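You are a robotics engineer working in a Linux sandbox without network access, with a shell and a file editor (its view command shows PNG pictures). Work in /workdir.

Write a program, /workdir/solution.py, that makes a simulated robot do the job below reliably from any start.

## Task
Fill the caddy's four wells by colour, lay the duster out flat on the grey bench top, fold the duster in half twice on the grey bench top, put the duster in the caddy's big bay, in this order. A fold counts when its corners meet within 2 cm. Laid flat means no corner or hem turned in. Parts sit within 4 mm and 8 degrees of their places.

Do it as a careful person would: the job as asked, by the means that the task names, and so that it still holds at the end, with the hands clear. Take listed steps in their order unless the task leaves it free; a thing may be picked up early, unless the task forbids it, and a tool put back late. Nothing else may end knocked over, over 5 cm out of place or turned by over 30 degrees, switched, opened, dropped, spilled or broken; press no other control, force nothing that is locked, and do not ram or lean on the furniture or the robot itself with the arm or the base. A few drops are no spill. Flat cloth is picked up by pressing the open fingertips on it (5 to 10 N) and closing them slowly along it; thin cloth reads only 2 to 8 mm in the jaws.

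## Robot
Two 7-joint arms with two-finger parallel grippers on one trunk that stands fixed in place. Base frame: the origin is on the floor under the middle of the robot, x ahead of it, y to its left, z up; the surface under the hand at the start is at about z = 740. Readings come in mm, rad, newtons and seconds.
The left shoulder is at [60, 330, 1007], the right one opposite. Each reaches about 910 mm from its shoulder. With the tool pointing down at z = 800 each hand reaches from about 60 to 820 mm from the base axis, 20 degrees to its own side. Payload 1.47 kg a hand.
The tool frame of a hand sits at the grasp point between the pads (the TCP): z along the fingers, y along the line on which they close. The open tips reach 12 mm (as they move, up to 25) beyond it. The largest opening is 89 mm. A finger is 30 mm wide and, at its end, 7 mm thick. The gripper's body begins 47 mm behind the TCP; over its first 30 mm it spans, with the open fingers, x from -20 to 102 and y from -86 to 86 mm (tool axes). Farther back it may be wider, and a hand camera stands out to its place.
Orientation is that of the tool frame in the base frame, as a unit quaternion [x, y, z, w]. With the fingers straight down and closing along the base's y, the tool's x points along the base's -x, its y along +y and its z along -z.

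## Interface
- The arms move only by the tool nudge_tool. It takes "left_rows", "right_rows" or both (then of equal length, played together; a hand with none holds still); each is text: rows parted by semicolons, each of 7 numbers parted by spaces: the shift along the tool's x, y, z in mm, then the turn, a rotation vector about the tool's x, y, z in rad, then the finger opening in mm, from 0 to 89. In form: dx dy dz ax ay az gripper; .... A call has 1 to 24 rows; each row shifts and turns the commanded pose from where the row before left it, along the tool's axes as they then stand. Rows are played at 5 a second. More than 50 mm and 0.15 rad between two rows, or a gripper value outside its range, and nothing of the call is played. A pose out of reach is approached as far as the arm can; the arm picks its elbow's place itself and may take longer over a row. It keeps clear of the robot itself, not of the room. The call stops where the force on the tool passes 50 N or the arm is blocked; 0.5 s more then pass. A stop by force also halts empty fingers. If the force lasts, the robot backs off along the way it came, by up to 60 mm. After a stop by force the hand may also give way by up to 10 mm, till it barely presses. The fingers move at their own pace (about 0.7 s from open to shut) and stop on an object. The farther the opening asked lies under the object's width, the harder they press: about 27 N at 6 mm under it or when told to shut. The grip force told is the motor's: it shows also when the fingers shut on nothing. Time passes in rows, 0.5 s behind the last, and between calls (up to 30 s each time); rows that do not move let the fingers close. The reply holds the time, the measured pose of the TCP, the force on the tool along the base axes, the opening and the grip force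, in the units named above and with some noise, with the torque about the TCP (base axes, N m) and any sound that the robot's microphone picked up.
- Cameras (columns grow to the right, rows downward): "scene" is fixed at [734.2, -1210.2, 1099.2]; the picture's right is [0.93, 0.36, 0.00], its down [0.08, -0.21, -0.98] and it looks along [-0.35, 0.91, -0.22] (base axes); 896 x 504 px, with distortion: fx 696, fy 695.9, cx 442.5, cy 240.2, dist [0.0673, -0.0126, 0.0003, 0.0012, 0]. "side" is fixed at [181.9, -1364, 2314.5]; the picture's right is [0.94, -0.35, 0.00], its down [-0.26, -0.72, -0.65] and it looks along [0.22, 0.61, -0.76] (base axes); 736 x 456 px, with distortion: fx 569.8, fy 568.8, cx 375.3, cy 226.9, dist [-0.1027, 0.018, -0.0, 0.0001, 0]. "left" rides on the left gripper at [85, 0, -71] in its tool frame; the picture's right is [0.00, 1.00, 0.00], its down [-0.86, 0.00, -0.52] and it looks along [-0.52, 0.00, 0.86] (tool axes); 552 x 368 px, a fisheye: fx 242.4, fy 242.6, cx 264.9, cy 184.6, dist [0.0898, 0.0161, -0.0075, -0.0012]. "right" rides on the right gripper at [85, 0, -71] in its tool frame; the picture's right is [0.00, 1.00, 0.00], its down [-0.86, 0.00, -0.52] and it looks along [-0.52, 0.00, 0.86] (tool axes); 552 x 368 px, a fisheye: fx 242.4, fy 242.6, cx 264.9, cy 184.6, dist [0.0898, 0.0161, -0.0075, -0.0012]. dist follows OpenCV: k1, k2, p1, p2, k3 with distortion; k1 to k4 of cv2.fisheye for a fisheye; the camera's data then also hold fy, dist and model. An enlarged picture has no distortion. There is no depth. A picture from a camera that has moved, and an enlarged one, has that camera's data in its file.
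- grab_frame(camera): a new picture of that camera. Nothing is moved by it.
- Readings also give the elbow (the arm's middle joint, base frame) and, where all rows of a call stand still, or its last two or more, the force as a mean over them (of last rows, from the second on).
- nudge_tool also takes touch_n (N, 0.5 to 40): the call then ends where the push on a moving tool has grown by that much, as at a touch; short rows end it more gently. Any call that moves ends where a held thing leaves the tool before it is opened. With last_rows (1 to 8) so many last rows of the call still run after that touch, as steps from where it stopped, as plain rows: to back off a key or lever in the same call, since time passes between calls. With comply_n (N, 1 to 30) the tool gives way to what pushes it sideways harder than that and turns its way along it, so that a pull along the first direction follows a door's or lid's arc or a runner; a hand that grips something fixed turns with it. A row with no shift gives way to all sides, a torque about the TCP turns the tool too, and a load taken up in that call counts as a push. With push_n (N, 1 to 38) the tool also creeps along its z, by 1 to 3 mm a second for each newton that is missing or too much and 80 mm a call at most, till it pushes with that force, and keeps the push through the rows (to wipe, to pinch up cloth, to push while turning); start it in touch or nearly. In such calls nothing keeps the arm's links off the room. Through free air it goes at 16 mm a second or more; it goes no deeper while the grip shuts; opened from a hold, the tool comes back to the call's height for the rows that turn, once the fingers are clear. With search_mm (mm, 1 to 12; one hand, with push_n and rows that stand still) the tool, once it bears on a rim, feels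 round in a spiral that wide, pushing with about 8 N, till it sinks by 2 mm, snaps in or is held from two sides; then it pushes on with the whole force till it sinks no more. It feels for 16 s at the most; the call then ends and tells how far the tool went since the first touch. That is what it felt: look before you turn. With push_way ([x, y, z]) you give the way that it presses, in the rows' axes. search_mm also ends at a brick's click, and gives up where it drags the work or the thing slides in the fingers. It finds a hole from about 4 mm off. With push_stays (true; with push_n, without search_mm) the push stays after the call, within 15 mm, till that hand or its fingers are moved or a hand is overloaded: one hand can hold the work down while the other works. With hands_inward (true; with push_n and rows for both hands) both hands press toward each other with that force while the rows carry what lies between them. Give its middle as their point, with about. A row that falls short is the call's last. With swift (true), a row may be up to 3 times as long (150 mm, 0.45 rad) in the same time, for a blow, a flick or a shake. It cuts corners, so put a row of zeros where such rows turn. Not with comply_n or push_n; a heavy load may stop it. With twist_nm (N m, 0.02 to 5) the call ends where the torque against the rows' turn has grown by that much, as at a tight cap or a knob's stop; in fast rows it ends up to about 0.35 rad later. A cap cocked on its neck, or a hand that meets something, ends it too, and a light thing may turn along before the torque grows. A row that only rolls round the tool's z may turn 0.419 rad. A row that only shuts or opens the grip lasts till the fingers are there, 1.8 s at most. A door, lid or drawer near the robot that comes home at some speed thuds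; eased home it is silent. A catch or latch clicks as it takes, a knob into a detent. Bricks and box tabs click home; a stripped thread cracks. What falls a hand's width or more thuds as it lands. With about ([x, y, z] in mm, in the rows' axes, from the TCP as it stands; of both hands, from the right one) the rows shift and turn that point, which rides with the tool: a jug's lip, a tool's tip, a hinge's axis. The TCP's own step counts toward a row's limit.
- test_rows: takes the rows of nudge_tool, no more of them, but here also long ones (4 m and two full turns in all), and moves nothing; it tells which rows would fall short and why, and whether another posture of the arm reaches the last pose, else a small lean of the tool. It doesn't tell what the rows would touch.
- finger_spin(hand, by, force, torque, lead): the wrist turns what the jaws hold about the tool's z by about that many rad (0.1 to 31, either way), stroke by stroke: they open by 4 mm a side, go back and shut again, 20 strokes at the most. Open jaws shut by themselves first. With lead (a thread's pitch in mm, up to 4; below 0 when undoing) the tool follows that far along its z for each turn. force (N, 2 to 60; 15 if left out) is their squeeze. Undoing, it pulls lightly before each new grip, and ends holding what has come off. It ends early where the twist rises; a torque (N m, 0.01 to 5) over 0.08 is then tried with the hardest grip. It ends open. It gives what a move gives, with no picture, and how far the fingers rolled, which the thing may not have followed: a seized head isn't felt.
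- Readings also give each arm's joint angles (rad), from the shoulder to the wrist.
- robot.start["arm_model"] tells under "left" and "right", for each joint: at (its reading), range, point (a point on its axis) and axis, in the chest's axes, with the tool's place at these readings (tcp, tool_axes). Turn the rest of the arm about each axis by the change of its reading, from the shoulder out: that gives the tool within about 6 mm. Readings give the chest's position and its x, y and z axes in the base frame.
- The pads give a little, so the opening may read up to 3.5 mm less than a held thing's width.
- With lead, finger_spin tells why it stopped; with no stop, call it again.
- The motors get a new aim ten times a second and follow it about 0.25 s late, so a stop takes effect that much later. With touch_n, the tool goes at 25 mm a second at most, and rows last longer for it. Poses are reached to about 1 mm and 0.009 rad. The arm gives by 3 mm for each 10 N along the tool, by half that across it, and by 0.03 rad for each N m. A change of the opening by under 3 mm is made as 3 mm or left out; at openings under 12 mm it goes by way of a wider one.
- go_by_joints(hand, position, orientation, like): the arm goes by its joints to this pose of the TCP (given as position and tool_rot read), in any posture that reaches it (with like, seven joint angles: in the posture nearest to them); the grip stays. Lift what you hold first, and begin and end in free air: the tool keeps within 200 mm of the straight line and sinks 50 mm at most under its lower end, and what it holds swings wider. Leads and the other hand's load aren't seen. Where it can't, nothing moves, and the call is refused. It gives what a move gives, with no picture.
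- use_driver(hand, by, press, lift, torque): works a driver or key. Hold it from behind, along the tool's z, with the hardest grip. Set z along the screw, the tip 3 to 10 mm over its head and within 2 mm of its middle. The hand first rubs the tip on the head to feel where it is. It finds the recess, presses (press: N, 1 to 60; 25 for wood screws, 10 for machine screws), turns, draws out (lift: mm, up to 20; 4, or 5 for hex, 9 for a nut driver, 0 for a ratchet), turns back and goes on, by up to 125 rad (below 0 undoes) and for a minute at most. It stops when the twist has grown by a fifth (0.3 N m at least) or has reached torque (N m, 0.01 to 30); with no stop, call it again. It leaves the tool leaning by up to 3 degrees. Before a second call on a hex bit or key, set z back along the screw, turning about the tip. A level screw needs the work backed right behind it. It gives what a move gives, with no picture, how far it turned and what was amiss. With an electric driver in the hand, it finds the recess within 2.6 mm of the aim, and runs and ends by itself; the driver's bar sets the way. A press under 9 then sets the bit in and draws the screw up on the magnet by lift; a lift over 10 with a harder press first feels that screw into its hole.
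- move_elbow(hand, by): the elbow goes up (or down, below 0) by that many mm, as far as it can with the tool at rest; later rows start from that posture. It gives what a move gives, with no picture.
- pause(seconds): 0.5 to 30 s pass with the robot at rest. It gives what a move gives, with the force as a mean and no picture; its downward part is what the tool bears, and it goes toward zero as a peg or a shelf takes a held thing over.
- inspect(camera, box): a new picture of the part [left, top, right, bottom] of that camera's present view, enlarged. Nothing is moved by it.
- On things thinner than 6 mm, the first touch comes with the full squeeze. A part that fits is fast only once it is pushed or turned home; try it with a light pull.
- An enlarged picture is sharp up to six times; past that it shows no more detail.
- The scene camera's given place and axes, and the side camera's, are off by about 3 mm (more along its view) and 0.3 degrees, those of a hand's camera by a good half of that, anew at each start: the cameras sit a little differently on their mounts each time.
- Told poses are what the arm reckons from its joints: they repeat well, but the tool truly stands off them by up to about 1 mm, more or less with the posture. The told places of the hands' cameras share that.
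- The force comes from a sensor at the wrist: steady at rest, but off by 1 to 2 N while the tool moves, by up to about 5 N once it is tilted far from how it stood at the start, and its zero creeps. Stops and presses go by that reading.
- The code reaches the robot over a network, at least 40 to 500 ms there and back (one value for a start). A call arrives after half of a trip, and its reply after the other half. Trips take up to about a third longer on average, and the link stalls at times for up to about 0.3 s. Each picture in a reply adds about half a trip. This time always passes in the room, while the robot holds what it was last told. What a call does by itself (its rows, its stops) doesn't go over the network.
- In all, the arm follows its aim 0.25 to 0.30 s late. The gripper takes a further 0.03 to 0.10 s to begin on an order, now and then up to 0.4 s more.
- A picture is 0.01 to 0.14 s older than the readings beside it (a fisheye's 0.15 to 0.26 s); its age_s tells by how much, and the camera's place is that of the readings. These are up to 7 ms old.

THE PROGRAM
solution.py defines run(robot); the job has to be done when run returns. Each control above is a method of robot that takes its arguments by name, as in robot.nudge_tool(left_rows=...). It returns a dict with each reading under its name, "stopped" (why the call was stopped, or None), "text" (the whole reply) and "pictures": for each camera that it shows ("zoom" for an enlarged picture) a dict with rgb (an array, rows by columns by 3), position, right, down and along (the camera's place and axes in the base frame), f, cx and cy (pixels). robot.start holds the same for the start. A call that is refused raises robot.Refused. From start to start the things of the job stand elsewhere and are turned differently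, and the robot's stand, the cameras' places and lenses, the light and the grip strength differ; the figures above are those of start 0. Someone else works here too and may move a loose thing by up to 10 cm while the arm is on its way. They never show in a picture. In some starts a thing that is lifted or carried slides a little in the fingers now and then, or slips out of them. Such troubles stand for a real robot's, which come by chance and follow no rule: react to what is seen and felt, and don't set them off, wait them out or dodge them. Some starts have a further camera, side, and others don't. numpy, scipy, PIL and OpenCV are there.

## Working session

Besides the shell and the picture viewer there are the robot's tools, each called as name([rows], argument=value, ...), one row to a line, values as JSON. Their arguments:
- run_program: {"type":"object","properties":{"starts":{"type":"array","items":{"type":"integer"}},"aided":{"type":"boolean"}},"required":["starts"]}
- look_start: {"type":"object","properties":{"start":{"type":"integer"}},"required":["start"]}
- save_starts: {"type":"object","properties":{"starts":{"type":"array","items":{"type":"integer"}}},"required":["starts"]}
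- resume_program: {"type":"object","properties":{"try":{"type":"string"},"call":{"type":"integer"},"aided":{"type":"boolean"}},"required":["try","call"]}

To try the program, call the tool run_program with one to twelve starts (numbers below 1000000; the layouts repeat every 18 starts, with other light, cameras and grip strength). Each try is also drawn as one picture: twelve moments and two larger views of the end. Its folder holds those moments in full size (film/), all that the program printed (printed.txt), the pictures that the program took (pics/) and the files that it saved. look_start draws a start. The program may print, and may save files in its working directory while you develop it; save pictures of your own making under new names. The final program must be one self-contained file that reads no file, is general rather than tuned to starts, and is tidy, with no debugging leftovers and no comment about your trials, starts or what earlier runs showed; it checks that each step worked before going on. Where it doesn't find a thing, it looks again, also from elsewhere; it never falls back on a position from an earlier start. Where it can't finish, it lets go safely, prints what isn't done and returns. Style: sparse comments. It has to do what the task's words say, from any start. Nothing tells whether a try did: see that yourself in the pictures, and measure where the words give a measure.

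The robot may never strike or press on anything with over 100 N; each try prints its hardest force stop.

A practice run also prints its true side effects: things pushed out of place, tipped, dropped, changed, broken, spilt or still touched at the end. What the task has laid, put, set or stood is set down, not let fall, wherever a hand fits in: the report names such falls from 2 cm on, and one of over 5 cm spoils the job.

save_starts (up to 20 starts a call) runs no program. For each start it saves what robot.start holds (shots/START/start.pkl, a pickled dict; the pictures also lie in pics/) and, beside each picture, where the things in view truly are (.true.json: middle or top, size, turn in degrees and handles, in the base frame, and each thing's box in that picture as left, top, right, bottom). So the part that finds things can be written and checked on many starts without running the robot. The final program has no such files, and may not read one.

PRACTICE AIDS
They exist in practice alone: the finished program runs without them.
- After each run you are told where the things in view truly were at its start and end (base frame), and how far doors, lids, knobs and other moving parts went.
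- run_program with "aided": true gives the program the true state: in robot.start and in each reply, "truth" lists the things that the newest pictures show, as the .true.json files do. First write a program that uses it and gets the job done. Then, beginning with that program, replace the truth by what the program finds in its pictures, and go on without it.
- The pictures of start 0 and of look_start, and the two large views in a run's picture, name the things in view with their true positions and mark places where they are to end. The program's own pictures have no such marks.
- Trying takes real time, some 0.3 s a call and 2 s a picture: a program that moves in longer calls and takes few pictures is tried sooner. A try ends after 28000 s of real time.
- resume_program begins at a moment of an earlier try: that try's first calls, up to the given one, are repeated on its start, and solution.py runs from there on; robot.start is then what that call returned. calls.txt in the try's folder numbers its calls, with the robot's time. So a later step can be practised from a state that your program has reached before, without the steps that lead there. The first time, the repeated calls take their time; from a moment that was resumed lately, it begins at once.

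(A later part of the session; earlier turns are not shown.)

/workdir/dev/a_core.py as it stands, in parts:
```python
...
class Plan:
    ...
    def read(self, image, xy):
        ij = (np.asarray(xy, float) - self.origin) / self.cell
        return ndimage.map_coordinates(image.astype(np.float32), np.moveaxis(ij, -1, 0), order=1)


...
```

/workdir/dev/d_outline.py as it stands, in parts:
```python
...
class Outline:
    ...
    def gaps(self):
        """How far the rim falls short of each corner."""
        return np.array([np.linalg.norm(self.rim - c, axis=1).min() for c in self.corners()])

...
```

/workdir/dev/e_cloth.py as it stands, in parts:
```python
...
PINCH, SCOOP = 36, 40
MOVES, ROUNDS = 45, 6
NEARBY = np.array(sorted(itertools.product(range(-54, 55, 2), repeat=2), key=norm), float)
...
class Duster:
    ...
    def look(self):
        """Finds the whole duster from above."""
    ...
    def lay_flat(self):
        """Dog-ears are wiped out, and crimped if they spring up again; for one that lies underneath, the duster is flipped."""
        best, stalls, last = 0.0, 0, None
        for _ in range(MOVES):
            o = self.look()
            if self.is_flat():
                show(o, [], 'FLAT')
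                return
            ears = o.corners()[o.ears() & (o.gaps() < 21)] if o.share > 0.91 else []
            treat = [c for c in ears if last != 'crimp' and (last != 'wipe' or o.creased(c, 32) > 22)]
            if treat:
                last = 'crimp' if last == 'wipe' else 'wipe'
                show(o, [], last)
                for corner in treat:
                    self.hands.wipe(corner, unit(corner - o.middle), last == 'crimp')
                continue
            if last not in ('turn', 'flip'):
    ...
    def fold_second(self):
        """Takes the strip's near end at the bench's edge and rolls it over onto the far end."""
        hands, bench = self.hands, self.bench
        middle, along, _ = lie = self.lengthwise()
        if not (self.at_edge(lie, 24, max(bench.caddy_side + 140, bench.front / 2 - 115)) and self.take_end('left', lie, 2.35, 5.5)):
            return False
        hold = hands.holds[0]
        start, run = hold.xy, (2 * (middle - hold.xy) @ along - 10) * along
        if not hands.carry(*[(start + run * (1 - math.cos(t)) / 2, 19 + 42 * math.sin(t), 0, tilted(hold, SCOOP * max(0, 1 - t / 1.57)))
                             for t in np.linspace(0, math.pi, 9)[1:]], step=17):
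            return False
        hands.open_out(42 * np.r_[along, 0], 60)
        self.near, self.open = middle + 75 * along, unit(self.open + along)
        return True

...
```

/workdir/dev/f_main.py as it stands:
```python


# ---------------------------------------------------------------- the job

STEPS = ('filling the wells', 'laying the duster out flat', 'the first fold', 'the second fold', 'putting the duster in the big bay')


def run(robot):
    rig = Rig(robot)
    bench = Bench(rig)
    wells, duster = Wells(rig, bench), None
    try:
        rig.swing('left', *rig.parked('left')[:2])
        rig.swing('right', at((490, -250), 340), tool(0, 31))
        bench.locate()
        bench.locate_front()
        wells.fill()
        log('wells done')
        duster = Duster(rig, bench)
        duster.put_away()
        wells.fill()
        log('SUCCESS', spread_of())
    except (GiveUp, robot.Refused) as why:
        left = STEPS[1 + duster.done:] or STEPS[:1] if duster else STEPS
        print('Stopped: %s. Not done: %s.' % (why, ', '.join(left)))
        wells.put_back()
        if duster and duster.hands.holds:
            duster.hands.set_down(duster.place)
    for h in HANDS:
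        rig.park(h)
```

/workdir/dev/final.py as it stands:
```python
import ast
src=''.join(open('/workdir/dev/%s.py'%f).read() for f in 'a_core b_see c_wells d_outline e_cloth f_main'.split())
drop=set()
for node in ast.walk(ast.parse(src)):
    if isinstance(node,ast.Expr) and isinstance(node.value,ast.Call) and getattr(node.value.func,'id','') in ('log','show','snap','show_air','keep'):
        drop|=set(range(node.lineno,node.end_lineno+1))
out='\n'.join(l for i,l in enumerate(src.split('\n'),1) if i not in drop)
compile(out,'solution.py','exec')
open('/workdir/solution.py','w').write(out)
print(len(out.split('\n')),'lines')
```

```bash
cd /workdir/dev; cat c_wells.py
```

```text
# ---------------------------------------------------------------- the bench

class Bench:
    """What is known of the bench: its front edge and the caddy."""

    def __init__(self, rig):
        self.rig = rig
        self.wells, self.filled = {}, set()
        self.ahead = self.bay = self.front = self.caddy_side = None

    def survey(self, xy, h='right'):
        """A wide picture straight down."""
        R = tool(0, 31)
        self.rig.make_way(h)
        self.rig.move({h: (self.rig.within_reach(h, at(xy, 340), R), R)}, step=48)
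        return self.rig.picture(h)

    def find_caddy(self, guesses):
        """Looks at each likely place from above, till the row of wells shows, by their rings or by what stands in them."""
        rig = self.rig
        for guess in guesses:
            R = tool(0, 31)
            rig.move({'right': (rig.within_reach('right', rig.over('right', guess + (45, 0), 260, R), R), R)})
            pic = rig.close_up('right', disc(guess + (40, 0), 160, CADDY_TOP))
            rings = {c: find_ring(pic, c, guess, 160) for c in THINGS if c not in self.filled}
            rings = {c: xy for c, (xy, share) in rings.items() if share > 0.5}
            if self.set_wells({**rings, **self.standing(pic)}, guess):
                return True
        return False

    def standing(self, pic):
        seen = {c: find_standing(pic, c, self, self.seated(c)) for c in self.filled}
        log('standing', [(c, v[0].xy - self.wells[c], v[1]) for c, v in seen.items()])
        return {c: thing.xy for c, (thing, score) in seen.items() if score > 0.4}

    def set_wells(self, rings, middle):
        known = self.wells
        if len(rings) < 2 or len(rings) < len(THINGS) and not known:
            return False
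        if known:
            pairs = list(itertools.combinations(rings, 2))
            if max(abs(norm(rings[a] - rings[b]) - norm(known[a] - known[b])) for a, b in pairs) > 8:
                return False
            a, b = max(pairs, key=lambda v: norm(known[v[0]] - known[v[1]]))
            M = turn(UP, heading(rings[b] - rings[a]) - heading(known[b] - known[a]))[:2, :2]
            rings = {c: rings.get(c, rings[a] + M @ (known[c] - known[a])) for c in known}
        ends = max(itertools.combinations(rings.values(), 2), key=lambda e: norm(e[0] - e[1]))
        ahead, centre = perp(unit(ends[1] - ends[0])), (ends[0] + ends[1]) / 2
        if abs(norm(ends[1] - ends[0]) - 140) > 25 or max(abs((xy - centre) @ ahead) for xy in rings.values()) > 4:
            return False
        self.ahead = ahead * np.sign((centre - middle) @ ahead)
        self.wells = rings
        self.bay = centre - 130 * self.ahead + 3 * unit(rings['red'] - rings['blue'])
        self.caddy_side = self.bay[1] + 100 * abs(self.ahead[0]) + max(162 * self.ahead[1], -98 * self.ahead[1])
        return True

    def shift(self, by):
        self.wells = {c: xy + by for c, xy in self.wells.items()}
        self.bay, self.caddy_side = self.bay + by, self.caddy_side + by[1]

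    def locate(self):
        for y in (-250, -450, -50, 150):
            if self.find_caddy(caddy_candidates(self.survey(vec(490, y)))):
                return
        raise GiveUp('the caddy was not found')

    def review(self):
        """Follows the filled caddy, should it have been moved. Returns the colours that do not stand in their wells."""
        rig, R = self.rig, tool(0, 31)
        rig.make_way('right')
        for offset in ((95, 0), (40, 50), (40, -50)):
            p = rig.over('right', self.bay + offset, 280, R)
            rig.move({'right': (rig.within_reach('right', p, R), R, 89)}, step=48, rest=2)
            seen = self.standing(rig.close_up('right', disc(self.bay + 130 * self.ahead, 170, CADDY_TOP)))
            if len(seen) > 2 and max(norm(seen[c] - self.wells[c]) for c in seen) > 5:
                self.set_wells(seen, np.mean(list(seen.values()), 0) - self.ahead)
            astray = [c for c in THINGS if c not in seen or norm(seen[c] - self.wells[c]) > 8]
            if not astray:
                break
        return astray

    def locate_front(self):
        for y in (200, 320, 80):
            self.front = find_front_edge(self.survey(vec(self.bay[0] - 130, self.bay[1] + y)), self.bay + (0, y))
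            if self.front is not None:
                return
        raise GiveUp("the bench's edge was not found")

    def from_caddy(self, xy):
        """Distance to the caddy's outer wall, below zero inside it."""
        d = np.asarray(xy) - (self.bay + 32 * self.ahead)
        return np.maximum(abs(d @ self.ahead) - 130, abs(d @ perp(self.ahead)) - 100)

    def in_bay(self, xy):
        """Distance to the big bay's walls, below zero outside it."""
        d = np.asarray(xy) - self.bay
        return 96 - np.maximum(abs(d @ self.ahead), abs(d @ perp(self.ahead)))

    def level(self, xy):
        return CADDY_FLOOR * (self.from_caddy(xy) < 0)

    def resting(self, xy, height):
        return at(xy, height + self.level(xy))

    def from_walls(self, points):
        beside = np.maximum(self.from_caddy(points[:, :2]), self.in_bay(points[:, :2]))
        return np.maximum(beside, points[:, 2] - BENCH - CADDY_TOP).min()

    def seated(self, colour):
        return Thing(colour, at(self.wells[colour], CADDY_FLOOR))

    def room(self, points):
        """How far these points of a hand stay from the caddy and from what stands in its wells."""
        return min(self.from_walls(points), *(self.seated(c).gap(points) for c in self.wells))

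    def holds(self, xy):
        return self.front - 15 < xy[0] < self.front + 560 and -290 < xy[1] - self.bay[1] < 900

    def free_spots(self):
        """Places on the bare bench, near the right arm, with room for a thing and a hand."""
        middle = vec(self.front + 150, self.caddy_side + 130)
        pic = self.survey(middle)
        plan = Plan(middle, (170, 330), 5.0, 0)
        taken = ndimage.binary_opening(~bare_bench(pic, plan) & (plan.take(pic, finger_mask(pic)) < 0.1))
        room = np.minimum(ndimage.distance_transform_edt(~taken) * plan.cell, plan.xy[..., 0] - self.front)
        cost = np.linalg.norm(plan.xy - self.rig.chain['right'].shoulder[:2], axis=2) - 5 * np.minimum(room, 110)
        cost, xy = cost[::6, ::6].ravel(), plan.xy[::6, ::6].reshape(-1, 2)
        return xy[np.argsort(cost)[:8]]


# ---------------------------------------------------------------- filling the wells

def gripper_points(opening):
    w = opening / 2
    half = [(x, y, z) for x in range(-15, 16, 5) for y, z in ((w, 24), (w + 7, 24), (w + 13, 11), (w, 0), (w + 13, -5))]
    half += [(x, y, z) for x in (-12, 12) for y, z in ((w + 20, -20), (w + 36, -38), (w + 52, -52))]
    half += [(x, y, -47) for x in (-20, 0, 20) for y in (0, 18, 36, 55)]
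    half += [(x, y, z) for x in (-38, 38) for y in (0, 25, 50) for z in (-80, -115, -150, -190)]
    half += [(-62, 17, -80), (-62, 17, -125), (100, 15, -75), (85, 15, -55)]
    return np.vstack([half, np.array(half) * (1, -1, 1)]).astype(float)


TRIES = 6


class Wells:
    HOVER = 168

    def __init__(self, rig, bench):
        self.rig, self.bench = rig, bench
        self.things, self.seated, self.load = {}, bench.filled, None

    def sight(self, pic):
        for colour in set(THINGS) - self.seated:
            thing, score = recognise(pic, colour, self.bench)
            log('sight', colour, thing and thing.xy, thing and thing.axis, score)
            if score > 0.45 and (colour not in self.things or norm(thing.xy - self.things[colour].xy) > 12):
                self.things[colour] = thing

    def search(self, colour, near):
        bay = self.bench.bay
        for xy in [near - (20, 0)] + [bay + d for d in ((-60, -60), (-120, 260), (-150, -150), (60, 100), (-40, 420), (80, 300))]:
            h = 'right' if xy[1] < 130 else 'left'
            self.sight(self.bench.survey(xy, h))
            if colour in self.things:
                return True
        return False

    def clearance(self, colour, points):
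        return np.min([t.gap(points) for c, t in self.things.items() if c != colour] + [self.bench.from_walls(points) + 3])

    def can_take(self, h, p, R):
        """The cost of a pose for an arm, or None if it is out of easy reach."""
        chain = self.rig.chain[h]
        twist = abs(wrap(yaw_of(R) - heading(p - chain.shoulder)))
        spare = min(chain.spare(p, R), chain.spare(p + 110 * UP, R))
        return 0.04 * twist + 0.1 * max(0, spare - 370) if spare > 15 and twist < 135 else None

    def grasps(self, h, thing):
        """Tool poses that hold a thing across its axis and keep clear of the rest: (cost, gap, place, axes), best first."""
        chain, poses = self.rig.chain[h], []
        if abs(thing.axis[2]) > 0.8:
            p = thing.foot + thing.grip * UP if thing.upright else thing.middle + (thing.height / 2 - 12) * UP
            for lean, off in itertools.product(range(8, 49, 4), range(-100, 101, 10)):
                poses.append((0.15 * abs(lean - 24), p, tool(heading(p - chain.shoulder) + off, lean), 22))
        else:
            closing = unit(np.cross(thing.axis, UP))
            under = np.cross(thing.axis, closing)
            tips = np.array([(x, y * thing.radius, 24) for y in (-1, 1) for x in (-15, 15)])
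            for pitch, roll, flip, along, bite in itertools.product(
                    (-40, -20, 0, 20, 40, 50, 60), (0, -12, 12), (1, -1), (0, -0.15, 0.2), (thing.radius - 3, 4)):
                R = np.column_stack([flip * thing.axis, flip * closing, under])
                R = turn(thing.axis, roll) @ turn(closing, -pitch) @ R
                p = thing.middle + along * thing.height * thing.axis - R[:, 2] * 10
                p = p + under * (bite - ((p + tips @ R.T - thing.middle) @ under).reshape(2, 2).max(1).min())
                poses += [(0.3 * abs(roll) + 10 * abs(along) - 0.4 * bite + 0.03 * abs(pitch) + abs(aside), p + aside * closing, R, 13)
                          for aside in (0, -4, 4)]
        options = []
        for cost, p, R, wider in poses:
            strain = self.can_take(h, p, R)
            if strain is not None:
                points = p + gripper_points(thing.width + wider) @ R.T
                gap = self.clearance(thing.colour, points)
                if (points[:, 2] - self.bench.level(points[:, :2])).min() > BENCH + 0.5:
                    options.append((cost + strain + 2 * max(0, 14 - gap) + 0.3 * max(0, 25 - gap), gap, p, R))
        return sorted(options, key=lambda v: v[0])

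    def direct_grasp(self, thing):
        """A grasp of a standing thing with which the right hand also reaches its well."""
        chain, bench = self.rig.chain['right'], self.bench
        for _, gap, p, R in self.grasps('right', thing) if thing.upright else []:
            at_well = at(bench.wells[thing.colour], thing.grip + 50), turn(UP, heading(bench.ahead) - yaw_of(R)) @ R
            if chain.spare(*at_well) > 15 and chain.solve(p, R) is not None:
                return gap, p, R
        return None

    def inspect(self, h, thing, R):
        """Measures a thing's pose from close by, with the hand over it."""
        rig = self.rig
        rig.make_way(h)
        rig.move({h: (rig.within_reach(h, at(thing.xy, self.HOVER), R), R, 89)})
        pics = [rig.close_up(h, disc(thing.xy, 75, 0, thing.height))]
        seen, score = recognise(pics[0], thing.colour, self.bench, thing)
        if score > 0.5 and not (seen.upright and score > 0.8):
            rig.move({h: (rig.within_reach(h, rig.pose(h)[0] - 75 * R[:, 0] * (1, 1, 0) + 40 * R[:, 1], R),)})
            pics.append(rig.close_up(h, disc(seen.xy, 75, 0, thing.height)))
            across = unit(np.cross(seen.axis, vec(0.3, 0.1, 1)))
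            seen, score = seen.fitted(pics, np.eye(3), [across, np.cross(across, seen.axis)], steps=(7.0, 4.0, 1.5))
            if seen.upright:
                seen, score = Thing(seen.colour, self.bench.resting(seen.xy, 0)).fitted(pics)
        log('inspect', seen and seen.middle, seen and seen.axis, score, len(pics), truth=thing.name)
        if score < 0.62:
            return None
        self.things[thing.colour] = seen
        return seen

    def in_hand(self, h, thing):
        return abs(self.rig.width(h) - thing.width + 1) < 5.5

    def release(self, h, thing):
        rig, self.load = self.rig, None
        rig.set_fingers(**{h: thing.width + 7})
        p, _ = rig.pose(h)
        rig.move({h: [(at(p, max(thing.points()[:, 2]) - BENCH + 40),), (at(p, self.HOVER + 7),)]}, step=20, rest=0)

    def still_there(self, h, thing):
        """Checks a thing between the open fingers, unless another stands in the camera's way."""
        sight = np.linspace(self.rig.camera(h)['position'], thing.foot, 20)
        if any(t.gap(sight) < thing.radius for c, t in self.things.items() if c != thing.colour):
            return True
        seen, score = thing.fitted([self.rig.close_up(h, thing.points() + disc(vec(0, 0), 18, -BENCH)[:, None])])
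        log('between fingers', seen.xy - thing.xy, score)
        return score > 0.4 and norm(seen.xy - thing.xy) < (7 if thing.upright else 14)

    def take(self, h, thing, p, R):
        """Grips a thing. Returns its pose in the tool's axes, or None."""
        rig, top = self.rig, thing.points()[:, 2].max() - BENCH
        rig.move({h: [(at(p, self.HOVER), R, thing.width + (22 if thing.upright else 13)), (at(p, top + 42),)]}, rest=0)
        if not rig.move({h: (p, R)}, step=5, touch_n=5):
            rig.trim(h, p, R, within=1.2)
            if self.still_there(h, thing):
                rig.set_fingers(**{h: thing.width - 8})
                log('gripped', rig.width(h), rig.now[h + '_grip_force'], rig.force(h))
                if self.in_hand(h, thing):
                    p, R = rig.pose(h)
                    held = thing.moved(R.T, p, np.zeros(3))
                    held = held.moved(np.eye(3), held.middle * (0, 1, 0), np.zeros(3))
                    self.load = h, held, p, R
                    return held
                rig.set_fingers(**{h: thing.width + 13})
        log('not taken', rig.now['stopped'])
        rig.move({h: (at(p, self.HOVER), R)})
        return None

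    def carried(self, h, held):
        p, R = self.rig.pose(h)
        return held.moved(R, np.zeros(3), p)

    def carry(self, h, held, p, R):
        """Takes a held thing to a pose of the tool, as low as what is in the way allows. Tells if it is still held."""
        rig = self.rig
        q, Q = rig.pose(h)
        outward = [heading(v - rig.chain[h].shoulder) for v in (q, p)]
        spin = wrap(yaw_of(R), outward[1]) - wrap(yaw_of(Q), outward[0])
        tilt = rotvec(turn(UP, -spin) @ R @ Q.T)
        shares = np.linspace(0, 1, 13)
        axes = [turn(UP, spin * s) @ cv2.Rodrigues(tilt * s)[0] @ Q for s in shares]
        body = np.vstack([gripper_points(held.width), held.points()[::2]])
        swept = [body @ A.T for A in axes]
        low = [BENCH - points[:, 2].min() for points in swept]
        aside, routes = np.r_[perp(unit((p - q)[:2])), 0], []
        for height, bend in itertools.product((42, 72, 105, 140), (0, 50, -50, 100, -100)):
            path = [vec(*(q + s * (p - q) + bend * math.sin(math.pi * s) * aside)[:2], z + height) for s, z in zip(shares, low)]
            gap = min(self.clearance(held.colour, c + points) for c, points in zip(path, swept))
            unsafe = any(c[0] < min(self.bench.front + 40, q[0]) or rig.chain[h].spare(c, A) < 5 for c, A in zip(path, axes))
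            routes.append((height + 0.25 * abs(bend) + 25 * max(0, 13 - gap) + 200 * unsafe, path))
        path = min(routes, key=lambda v: v[0])[1]
        stride = 1 if norm(p - q) > 200 or abs(spin) + 57 * norm(tilt) > 50 else 2
        why = rig.move({h: list(zip(path, axes))[::stride] + [(p, R)]}, step=42)
        log('carried', path[0][2] - low[0], why and why[:70], rig.width(h), rig.now[h + '_elbow'])
        return not why and self.in_hand(h, held)

    def lower(self, h, held, level):
        """Lowers a held thing till it touches. Returns the height of its lowest point."""
        def height():
            return self.carried(h, held).points()[:, 2].min() - BENCH
        p, _ = self.rig.pose(h)
        if height() > level + 45:
            self.rig.move({h: (p + (level + 35 - height()) * UP,)}, rest=0)
        self.rig.move({h: (self.rig.pose(h)[0] + (level - 4 - height()) * UP,)}, step=3, touch_n=3.5, rest=0)
        return height()

    def regauge(self, held, pic):
        """The held thing's pose in the tool's axes, as the camera sees it over the big bay."""
        p, R = self.rig.pose('right')
        thing = self.carried('right', held)
        seen, score = thing.fitted([pic], np.array([R[:, 1], thing.axis]), steps=(5.0, 1.5))
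        slide = seen.foot[2] - thing.foot[2]
        thing = Thing(held.colour, thing.foot + (slide + 4) * (score > 0.5 and slide < -9) * UP)
        xy, clear = find_foot(pic, thing, self.bench.ahead)
        log('in hand', score, slide, clear, xy - thing.foot[:2], 'told', thing.middle, truth=thing.name)
        return Thing(held.colour, np.r_[xy, thing.foot[2]]).moved(R.T, p, np.zeros(3)) if clear > 0.13 else held

    def insert(self, held, R):
        """Lines the foot up with the ring from just above it and lets it in. Tells if it went down."""
        rig, bench, h = self.rig, self.bench, 'right'
        well = bench.wells[held.colour]
        over = at(well, CADDY_TOP + 5) - R @ held.foot
        if rig.move({h: [(over + 8 * UP, R), (over,)]}, step=25):
            return False
        pic = rig.close_up(h, disc(well, held.ring + 14, CADDY_TOP))
        ring, clear = find_arc(pic, pic['masks'][held.colour], at(well, CADDY_TOP), held.ring + 1.1, bench.ahead, 4.5)
        log('hover', ring - well, clear, ring - self.carried(h, held).foot[:2])
        well = ring if clear > 0.45 else well
        for along, across in ((0, 0), (1.3, 0), (-1.3, 0), (0, 1.3), (0, -1.3), (2.7, 0), (-2.7, 0)):
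            aim = at(well + along * bench.ahead + across * perp(bench.ahead), CADDY_TOP + 3)
            for k in range(4):
                miss = aim - self.carried(h, held).foot
                if norm(miss[:2]) < 0.25 and miss[2] < 1.5:
                    break
                rig.move({h: (rig.pose(h)[0] + miss, R)})
            blocked = rig.move({h: (rig.pose(h)[0] - 12 * UP,)}, step=1.3, touch_n=3, rest=0)
            height = self.carried(h, held).foot[2] - BENCH if blocked else self.lower(h, held, CADDY_FLOOR)
            log('lowered', height, rig.force(h), k, miss)
            if height < CADDY_FLOOR + 10 or not self.in_hand(h, held):
                return True
            rig.move({h: (rig.pose(h)[0] + (CADDY_TOP + 3 - height) * UP,)}, step=8)
        return False

    def put(self, held):
        """Seats a thing that the right hand holds upright. If it does not go in, it is stood in the big bay."""
        rig, h, bench, colour = self.rig, 'right', self.bench, held.colour
        for _ in range(3):
            R = onto(rig.pose(h)[1] @ held.axis, UP) @ rig.pose(h)[1]
            R = turn(UP, heading(bench.ahead) - yaw_of(R)) @ R
            near = bench.wells[colour] - 78 * bench.ahead
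            if not self.carry(h, held, at(near, 44) - R @ held.foot, R):
                return False
            pic = rig.close_up(h, np.vstack([disc(bench.wells[colour], 40, CADDY_TOP), disc(near, 36, 30, 44 + held.height)]))
            well, share = find_ring(pic, colour, bench.wells[colour], 30)
            log('well', well, share, None if well is None else well - bench.wells[colour])
            if share > 0.5:
                break
            self.find_caddy_again()
        else:
            return False
        bench.shift(well - bench.wells[colour])
        self.things.update({c: bench.seated(c) for c in self.seated})
        held = self.regauge(held, pic)
        if self.insert(held, R):
            self.release(h, bench.seated(colour))
            return self.is_seated(colour, rig.close_up(h, disc(well, 50, 0, held.height)))
        if self.in_hand(h, held) and self.carry(h, held, at(bench.bay, 44) - R @ held.foot, R):
            self.set_down(h, held)
        return False

    def find_caddy_again(self):
        self.rig.move({'right': (at(self.rig.pose('right')[0], 250),)})
        self.bench.locate()
        self.things.update({c: self.bench.seated(c) for c in self.seated})

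    def set_down(self, h, held):
        self.lower(h, held, self.bench.level(self.carried(h, held).xy))
        thing = self.things[held.colour] = self.carried(h, held)
        self.release(h, thing)

    def put_back(self):
        """Sets a thing that is still in the fingers down where it came from."""
        load, self.load = self.load, None
        if load and self.in_hand(*load[:2]):
            h, held, p, R = load
            self.carry(h, held, p + 14 * UP, R)
            self.set_down(h, held)

    def is_seated(self, colour, pic):
        meant = self.bench.seated(colour)
        seen, score = meant.fitted([pic])
        log('seated?', seen.xy - meant.xy, score, truth=meant.name)
        return score > 0.5 and norm(seen.xy - meant.xy) < 8

    def placings(self, h, thing, p, R, axis, spots):
        """Ways to set a gripped thing down with its axis at this slope: (cost, place, axes of the tool), best first.
        One that has to stay lying gets its foot turned away from the robot, so that the next grip can stand it up."""
        M0, options = onto(thing.axis, axis), []
        if (M0 @ thing.axis) @ axis < 0.99 or (M0 @ R)[2, 2] > -0.6:
            return []
        for (rank, xy), spin in itertools.product(enumerate(spots), range(-180, 180, 20)):
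            M = turn(UP, spin) @ M0
            middle = at(xy, 12 + (thing.height / 2 if axis[2] else thing.radius))
            q, Q = middle + M @ (p - thing.middle), M @ R
            strain = self.can_take(h, q, Q)
            if strain is not None:
                points = q + gripper_points(thing.width + 10) @ Q.T
                facing = 0 if axis[2] else abs(wrap(heading(-M @ thing.axis) - heading(q - self.rig.chain[h].shoulder)))
                if self.clearance(thing.colour, points) > 15 and points[:, 2].min() > BENCH + 12 and facing < 50:
                    options.append((strain + 0.5 * rank + 0.1 * facing + 0.02 * abs(spin), q, Q))
        return sorted(options, key=lambda v: v[0])

    def plan_shift(self, thing, spots):
        """A hand, a grasp and a placing that leave a thing in the open: standing if one move can do that."""
        grasps = sorted(((cost, h, p, R) for h in HANDS for cost, gap, p, R in self.grasps(h, thing) if gap > 3.5),
                        key=lambda v: v[0])
        for stand in (True, False):
            tried = 0
            for _, h, p, R in grasps:
                level, chain = unit(np.cross(R[:, 1], UP)), self.rig.chain[h]
                axes = [a for a in ([UP] if stand else [level, -level]) if (onto(thing.axis, a) @ R)[2, 2] < -0.6]
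                tried += bool(axes)
                if tried > 25:
                    break
                for _, q, Q in (v for axis in axes for v in self.placings(h, thing, p, R, axis, spots)[:2]):
                    if chain.solve(p, R) is not None and chain.solve(q, Q) is not None:
                        log('shift plan', h, stand, p, yaw_of(R), R[2, 2], q, yaw_of(Q), Q[2, 2])
                        return h, (p, R), (q, Q)
        return None

    def roll(self, h, thing):
        """Rolls a lying thing that the fingers cannot get round toward more room, with the closed fingertips."""
        rig = self.rig
        aside = unit(np.cross(thing.axis, UP))
        aside = max(aside, -aside, key=lambda d: self.clearance(thing.colour, thing.points() + 25 * d).clip(max=20)
                    - 0.1 * norm(thing.middle + 25 * d - rig.chain[h].shoulder))
        top = thing.middle[2] + thing.radius - BENCH
        yaw = wrap(heading(aside) + 90, heading(thing.middle - rig.chain[h].shoulder), 180)
        for offset in range(-4, 9, 2):
            p, R = rig.fingertips(h, thing.xy + offset * aside[:2], top, yaw)
            if self.bench.from_walls(p + gripper_points(0) @ R.T) > 1.5:
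                break
        rig.move({h: [(at(p, self.HOVER), R, 0), (p + 14 * UP,)]})
        rig.move({h: (p - 6 * UP,)}, step=3, touch_n=3, rest=0)
        p, _ = rig.pose(h)
        log('roll', offset, p, rig.force(h))
        rig.move({h: [(p + 36 * aside,), (p + 36 * aside + 12 * UP,)]}, step=3, rest=0)
        rig.move({h: (at(p, self.HOVER),)})

    def nearer_hand(self, thing):
        return 'right' if norm(thing.xy - self.rig.chain['right'].shoulder[:2]) < 770 or thing.xy[1] < 0 else 'left'

    def shift(self, colour):
        """Moves a thing that has fallen over, stands too far off or is in the way into the open."""
        rig, thing = self.rig, self.things[colour]
        if self.bench.from_caddy(thing.xy) < 80:
            self.find_caddy_again()
        spots = self.bench.free_spots()
        h = self.nearer_hand(thing)
        for _ in range(2):
            thing = self.inspect(h, thing, tool(heading(thing.middle - rig.chain[h].shoulder), 24))
            plan = thing and self.plan_shift(thing, spots)
            if not plan or plan[0] == h:
                break
            h = plan[0]
        if thing and not plan and not thing.upright:
            self.roll(h, thing)
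        elif plan:
            h, grasp, placing = plan
            rig.make_way(h)
            held = self.take(h, thing, *grasp)
            if held and self.carry(h, held, *placing):
                self.set_down(h, held)
                rig.move({h: (at(rig.pose(h)[0], 260), tool(0, 24))})
                rig.straighten(h)
                return True
        return False

    def step(self, colour):
        """Brings a thing into its well, or at least nearer to that. Tells whether all is where it is thought to be."""
        thing = self.things[colour]
        grasp = self.direct_grasp(thing)
        if grasp:
            thing = self.inspect('right', thing, grasp[2])
            if thing is None:
                return False
            if thing.upright and norm(thing.xy - self.bench.wells[colour]) < 5:
                self.seated.add(colour)
                return True
            grasp = self.direct_grasp(thing)
        if not grasp:
            return self.shift(colour)
        log('grasp', grasp[0], yaw_of(grasp[2]))
        loose = [t for c, t in self.things.items() if c != colour and c not in self.seated and norm(t.xy - thing.xy) < 85]
        if grasp[0] < 3 and loose:
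            return self.shift(min(loose, key=lambda t: norm(t.xy - thing.xy)).colour)
        held = self.take('right', thing, *grasp[1:])
        if held and self.put(held):
            self.seated.add(colour)
            self.things[colour] = self.bench.seated(colour)
        return colour in self.seated

    def fill(self):
        for _ in range(2):
            self.fill_open_wells()
            if len(self.seated) < len(THINGS):
                break
            astray = self.bench.review()
            if not astray:
                return
            for colour in astray:
                self.seated.remove(colour)
                del self.things[colour]
        raise GiveUp('not in its well: ' + ', '.join(THINGS[c]['name'] for c in THINGS if c not in self.seated))

    def fill_open_wells(self):
        rig, lost = self.rig, set()
        near = self.bench.bay + (-130, 150)
        for colour in THINGS:
            for _ in range(TRIES):
                for missing in [c for c in THINGS if c not in self.things and c not in lost]:
                    if missing not in self.things and not self.search(missing, near):
                        lost.add(missing)
                if colour in self.seated | lost:
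                    break
                if not self.step(colour):
                    self.put_back()
                    h = min(HANDS, key=lambda h: rig.pose(h)[0][2])
                    near = rig.pose(h)[0][:2]
                    rig.move({h: (at(near, 220),)})
                    del self.things[colour]
```

```bash
cd /workdir/dev; sed -n 318,486p e_cloth.py
```

```text
                     'right': [self.pointing(self.top + span * vec(0, -0.3, -0.5), 70, 35), self.pointing(self.top, 45, 45)]},
                    step=35, rest=0) or not hands.all_held():
            return False
        rig.set_fingers(left=50)
        hands.holds = hands.holds[1:]
        rig.move({'left': (rig.pose('left')[0] + (-60, 90, 30),)}, rest=0)
        return hands.all_held()

    def take_side(self):
        """Takes the flute that stands out most from the line between the held corner and the lowest one."""
        tried = []
        for thickest in (3.05, 3.7, 8):
            shape, tip = self.survey('left')
            if shape is None:
                break
            side = shape[(shape[:, 2] > tip[2] + 50) & (shape[:, 2] < self.top[2] - 172)]
            if len(side) == 0:
                break
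            share = (self.top[2] - side[:, 2:]) / (self.top[2] - tip[2])
            out = (side - self.top - share * (tip - self.top))[:, :2]
            toward = min((-5, -95), key=lambda a: (out @ way(a)).min() + 20 * tried.count(a))
            reach = -out @ way(toward)
            level = np.percentile(side[reach > reach.max() - 5, 2], 10) + 10
            fin = side[(abs(side[:, 2] - level) < 14) & (reach > reach.max() - 16), :2]
            spot = fin.mean(0)
            spot += way(toward) * ((fin @ way(toward)).min() - spot @ way(toward) + 31 + 14 * self.misses)
            log('side', reach.max(), toward, level - tip[2], self.top[2] - tip[2], np.ptp(fin @ perp(way(toward))))
            if self.take('left', np.r_[spot, level], toward, 20, thickest):
                return True
            tried.append(toward)
        return False

    def level(self):
        """Brings both holds side by side. The fingers point down before they turn, which spares the elbows."""
        rig, hands = self.rig, self.hands
        half, legs = min(norm(self.tips('left') - self.tips('right')) - 10, 280) / 2, {}
        for k in hands.holds:
            k.xy, k.lean = self.top[:2] + (-40, SIDE[k.hand] * half), 25
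            yaw, k.yaw = k.yaw, -90 * SIDE[k.hand]
            upright = tool(yaw, 25, k.yaw)
            legs[k.hand] = [(at(k.xy, 380) - upright @ FINGERTIP, upright), hands.hover(k, 360)]
        return not rig.move(legs, step=35) and hands.all_held()


# ---------------------------------------------------------------- laying out and folding

class Duster:
    def __init__(self, rig, bench):
        self.rig, self.bench, self.hands = rig, bench, Hands(rig, bench)
        self.place = vec(max(bench.front + DUSTER / 2 + 22, 570), max(bench.caddy_side + DUSTER / 2 + 75, 90))
        self.near, self.open, self.length = self.place, vec(1, 0), DUSTER
        self.outline, self.missed, self.pulls = None, [], 0
        self.round = self.done = 0

    def view(self, near):
        rig, R = self.rig, tool(0, 18)
        h, other = HANDS if near[1] > -80 else HANDS[::-1]
        p = rig.within_reach(h, rig.over(h, vec(max(near[0] - 50, 390), near[1]), 370, R), R)
        if other == 'left':
            rig.park(other)
        rig.move({h: rig.legs_to(h, p, R, 89), other: rig.legs_to(other, *rig.parked(other))}, step=48, rest=2)
        rig.straighten(*HANDS)
        return find_duster(rig.close_up(h, disc(near, 270, 0)), near, self.bench.level(near))

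    def look(self):
        """Finds the whole duster from above."""
        elsewhere = [self.place + d for d in ((0, 300), (0, -300), (100, 0))]
        for _ in range(6):
            self.outline, whole = self.view(self.near)
            if self.outline is not None:
                self.near = self.outline.middle
                if whole:
                    return self.outline
            elif elsewhere:
                self.near = elsewhere.pop(0)
        raise GiveUp('the duster was not found')

    def spot_by(self, site, opening=PINCH):
        """Gives, for a closing direction, the place nearest to a site with both fingers well on the cloth."""
        places = site + NEARBY
        places = places[places[:, 0] > self.bench.front + 20]

        def spot(closing):
            feet = [a * (opening / 2 + 12) * closing + b * perp(closing) for a in (-1, 1) for b in (-12, 12)]
            good = np.all([self.outline.covers(places + f) for f in feet], 0)
            return places[good.argmax()] if good.any() else None
        return spot

    def hem_holds(self, a, b):
        """The cheapest way to take a hem's ends so that the hands can then turn to face the robot."""
        along, plans = unit(b - a), []
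        spots = self.spot_by(a), self.spot_by(b)
        for order in (HANDS, HANDS[::-1]):
            spin = wrap(90 - heading(-along * SIDE[order[0]]))
            if abs(spin) > 115:
                continue
            options = [self.hands.options(h, spot, along, PINCH, 90, spin) for h, spot in zip(order, spots)]
            for holds, inward in zip(options, (along, -along)):
                for k in holds:
                    closing = way(k.yaw + 90)
                    k.sweep = 16 * (closing @ inward) * closing
                    k.cost += 2 * abs(cross(closing, along) * (closing @ along))
            holds = self.hands.choose(*options)
            if holds:
                misses_edge = (order == HANDS) * (3 + 4 * self.pulls)
                plans.append((sum(k.cost for k in holds) + 0.002 * abs(spin) + misses_edge, holds))
        return min(plans, key=lambda v: v[0], default=(0, None))

    def best_hem(self, may_turn):
        """The most promising free hem of a rumpled duster: (worth, holds if it can be taken, way to the body)."""
        hems = []
        for a, b in itertools.permutations(self.outline.sites(), 2):
            length, along = norm(b.xy - a.xy), unit(b.xy - a.xy)
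            if 170 < length < DUSTER + 12 and min(a.forth @ along, -b.back @ along) > 0.955:
                worth = 0.8 + 0.005 * (length - 200) + 0.4 * (a.square + b.square)
                hems.append((worth * ((0.25 + a.clean) * (0.25 + b.clean)) ** 0.6, a.xy, b.xy))
        best, tried = (0.0, None, None), []
        for worth, a, b in sorted(hems, key=lambda v: -v[0]):
            if worth < max(best[0], 0.8) or len(tried) > 7:
                break
            if all(norm(a - p) + norm(b - q) > 35 for p, q in tried):
                tried.append((a, b))
                cost, holds = self.hem_holds(a, b)
                worth *= max(0.2, 1 - 0.05 * cost) * self.untried(a) * self.untried(b) * (1 if holds else 0.7 * may_turn)
                if worth > best[0]:
                    best = worth, holds, perp(unit(b - a))
        return best

    def best_side(self, flip):
        """The hem to hold so that the flawed corners of a nearly flat duster trail; to flip it, the near one."""
        corners, flaws = self.outline.corners(), self.outline.flaws()
        best = 0.0, None, None
        for i in range(4):
            a, b = corners[i - 1], corners[i]
            cost, holds = self.hem_holds(a, b)
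            along = unit(b - a)
            flawed = 2 * along[1] if flip else (flaws[i - 1] + flaws[i]) * (1 - 0.4 * abs(along[0])) + 0.17 * cost
            worth = (5 - flawed) * self.untried(a) * self.untried(b)
            log('  side', heading(-perp(along)), cost, bool(holds), worth)
            if holds and worth > best[0]:
                best = worth, holds, perp(along)
        return best

    def untried(self, site):
        return 0.75 ** sum(norm(site - xy) < 60 for xy in self.missed)

    def pinch(self, holds):
        if self.hands.pinch(holds):
            return True
        self.missed += [k.xy for k in holds if not self.hands.has(k)]
        return False

    def turn_round(self, body):
        """Slides the duster round till a hem that the hands could not take runs across."""
        hands, spin = self.hands, wrap(-heading(body), 0, 180)
        holds = hands.choose(hands.options('left', lambda _: self.outline.middle, way(90 - spin / 2), 89, 30, spin))
        if holds and hands.approach(holds):
            hands.slide(holds[0], self.place, spin)
            self.near = self.place

    def lay_hem(self, body, flip):
        """Lifts a hem and lays the duster out from it. body is the way from the hem to the rest."""
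        hands = self.hands
        left, right = sorted(hands.holds, key=lambda k: k.hand)
        here, spin = hands.middle(), wrap(90 - heading(left.xy - right.xy))
        back = vec(np.sign((turn(UP, spin)[:2, :2] @ body)[0]) * (-1 if flip else 1), 0)
        return (hands.carry((here + 25 * body, 90), (here + 70 * body, 305), (self.place, 305, spin))
                and hands.tauten(30) and self.lay(back, 305, out=32 + 50 * flip))
```

```bash
cd /workdir/dev; mkdir -p old/v063; cp a_core.py b_see.py c_wells.py d_outline.py e_cloth.py f_main.py old/v063/
python3 - <<'E'
import re
def sub(f,a,b):
    s=open(f).read(); assert s.count(a)==1,(f,a,s.count(a)); open(f,'w').write(s.replace(a,b))
sub('c_wells.py','TRIES = 6','TRIES = 12')
sub('e_cloth.py','@ along - 10) * along','@ along - 15) * along')
sub('e_cloth.py','(o.gaps() < 21)] if o.share > 0.91','(o.gaps() < 25)] if o.share > 0.9')
sub('e_cloth.py','MOVES, ROUNDS = 45, 6','ROUNDS, PATIENCE_S = 6, 2200')
sub('e_cloth.py','''        for _ in range(MOVES):
            o = self.look()''','''        while self.rig.now['time'] < PATIENCE_S:
            o = self.look()''')
E
python3 final.py; cat lint.py | head -30; cd /workdir; python3 -m pyflakes solution.py 2>&1 | head; grep -n "why" solution.py; cat dev/b_see.py dev/d_outline.py | grep -n "log(\|show(\|snap(\|keep(" 
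```

```text
2061 lines
import ast,sys,builtins,symtable,re
src=open(sys.argv[1] if len(sys.argv)>1 else '/workdir/solution.py').read()
top=symtable.symtable(src,'s','exec'); names={s.get_name() for s in top.get_symbols() if s.is_assigned() or s.is_imported() or s.is_namespace()}|set(dir(builtins))
def walk(t):
    for s in t.get_symbols():
        if s.is_global() and s.is_referenced() and s.get_name() not in names: print('undefined',s.get_name(),'in',t.get_name())
    for c in t.get_children(): walk(c)
walk(top)
tree=ast.parse(src)
for n in ast.walk(tree):
    if isinstance(n,(ast.FunctionDef,ast.ClassDef)) and not n.name.startswith('__') and len(re.findall(r'\b%s\b'%n.name,src))<2 and n.name!='run': print('never used',n.name)
defined={n.name for n in ast.walk(tree) if isinstance(n,ast.FunctionDef)}|{n.attr for n in ast.walk(tree) if isinstance(n,ast.Attribute) and isinstance(n.ctx,ast.Store)}
for n in ast.walk(tree):
    if isinstance(n,ast.Attribute) and isinstance(n.ctx,ast.Load):
        b=n.value.id if isinstance(n.value,ast.Name) else n.value.attr if isinstance(n.value,ast.Attribute) else None
        if b in('self','rig','bench','hands','outline','thing','chain') and n.attr not in defined|{'name','grip','width','ring','parts','__dict__','HOVER'}: print('no attr',b,n.attr,n.lineno)
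python3.13: No module named pyflakes
250:        """Plays rows of (place, axes, opening) for each hand. Returns why it stopped, if it did."""
902:        why = rig.move({h: list(zip(path, axes))[::stride] + [(p, R)]}, step=42)
903:        return not why and self.in_hand(h, held)
1480:        why = self.rig.move(legs, step=step, rest=rest)
1481:        if why or not self.all_held():
1493:            why = rig.move({'left': (p + most * np.r_[apart, 0],)}, step=3.5, touch_n=3, rest=0)
1494:            left.xy = left.xy + ((rig.pose('left')[0] - p)[:2] @ apart - 5 * bool(why)) * apart
2053:    except (GiveUp, robot.Refused) as why:
2055:        print('Stopped: %s. Not done: %s.' % (why, ', '.join(left)))
153:    patches.sort(key=lambda b: abs(math.log(b[0].sum() * plan.cell ** 2 / (200 * 260))))
212:    colour = np.log(plan.take(pic, pic['rgb']) + 8)
289:        shade = blur(np.log(red + 8), ndimage.binary_erosion(self.mask, iterations=2), 1.6)
```

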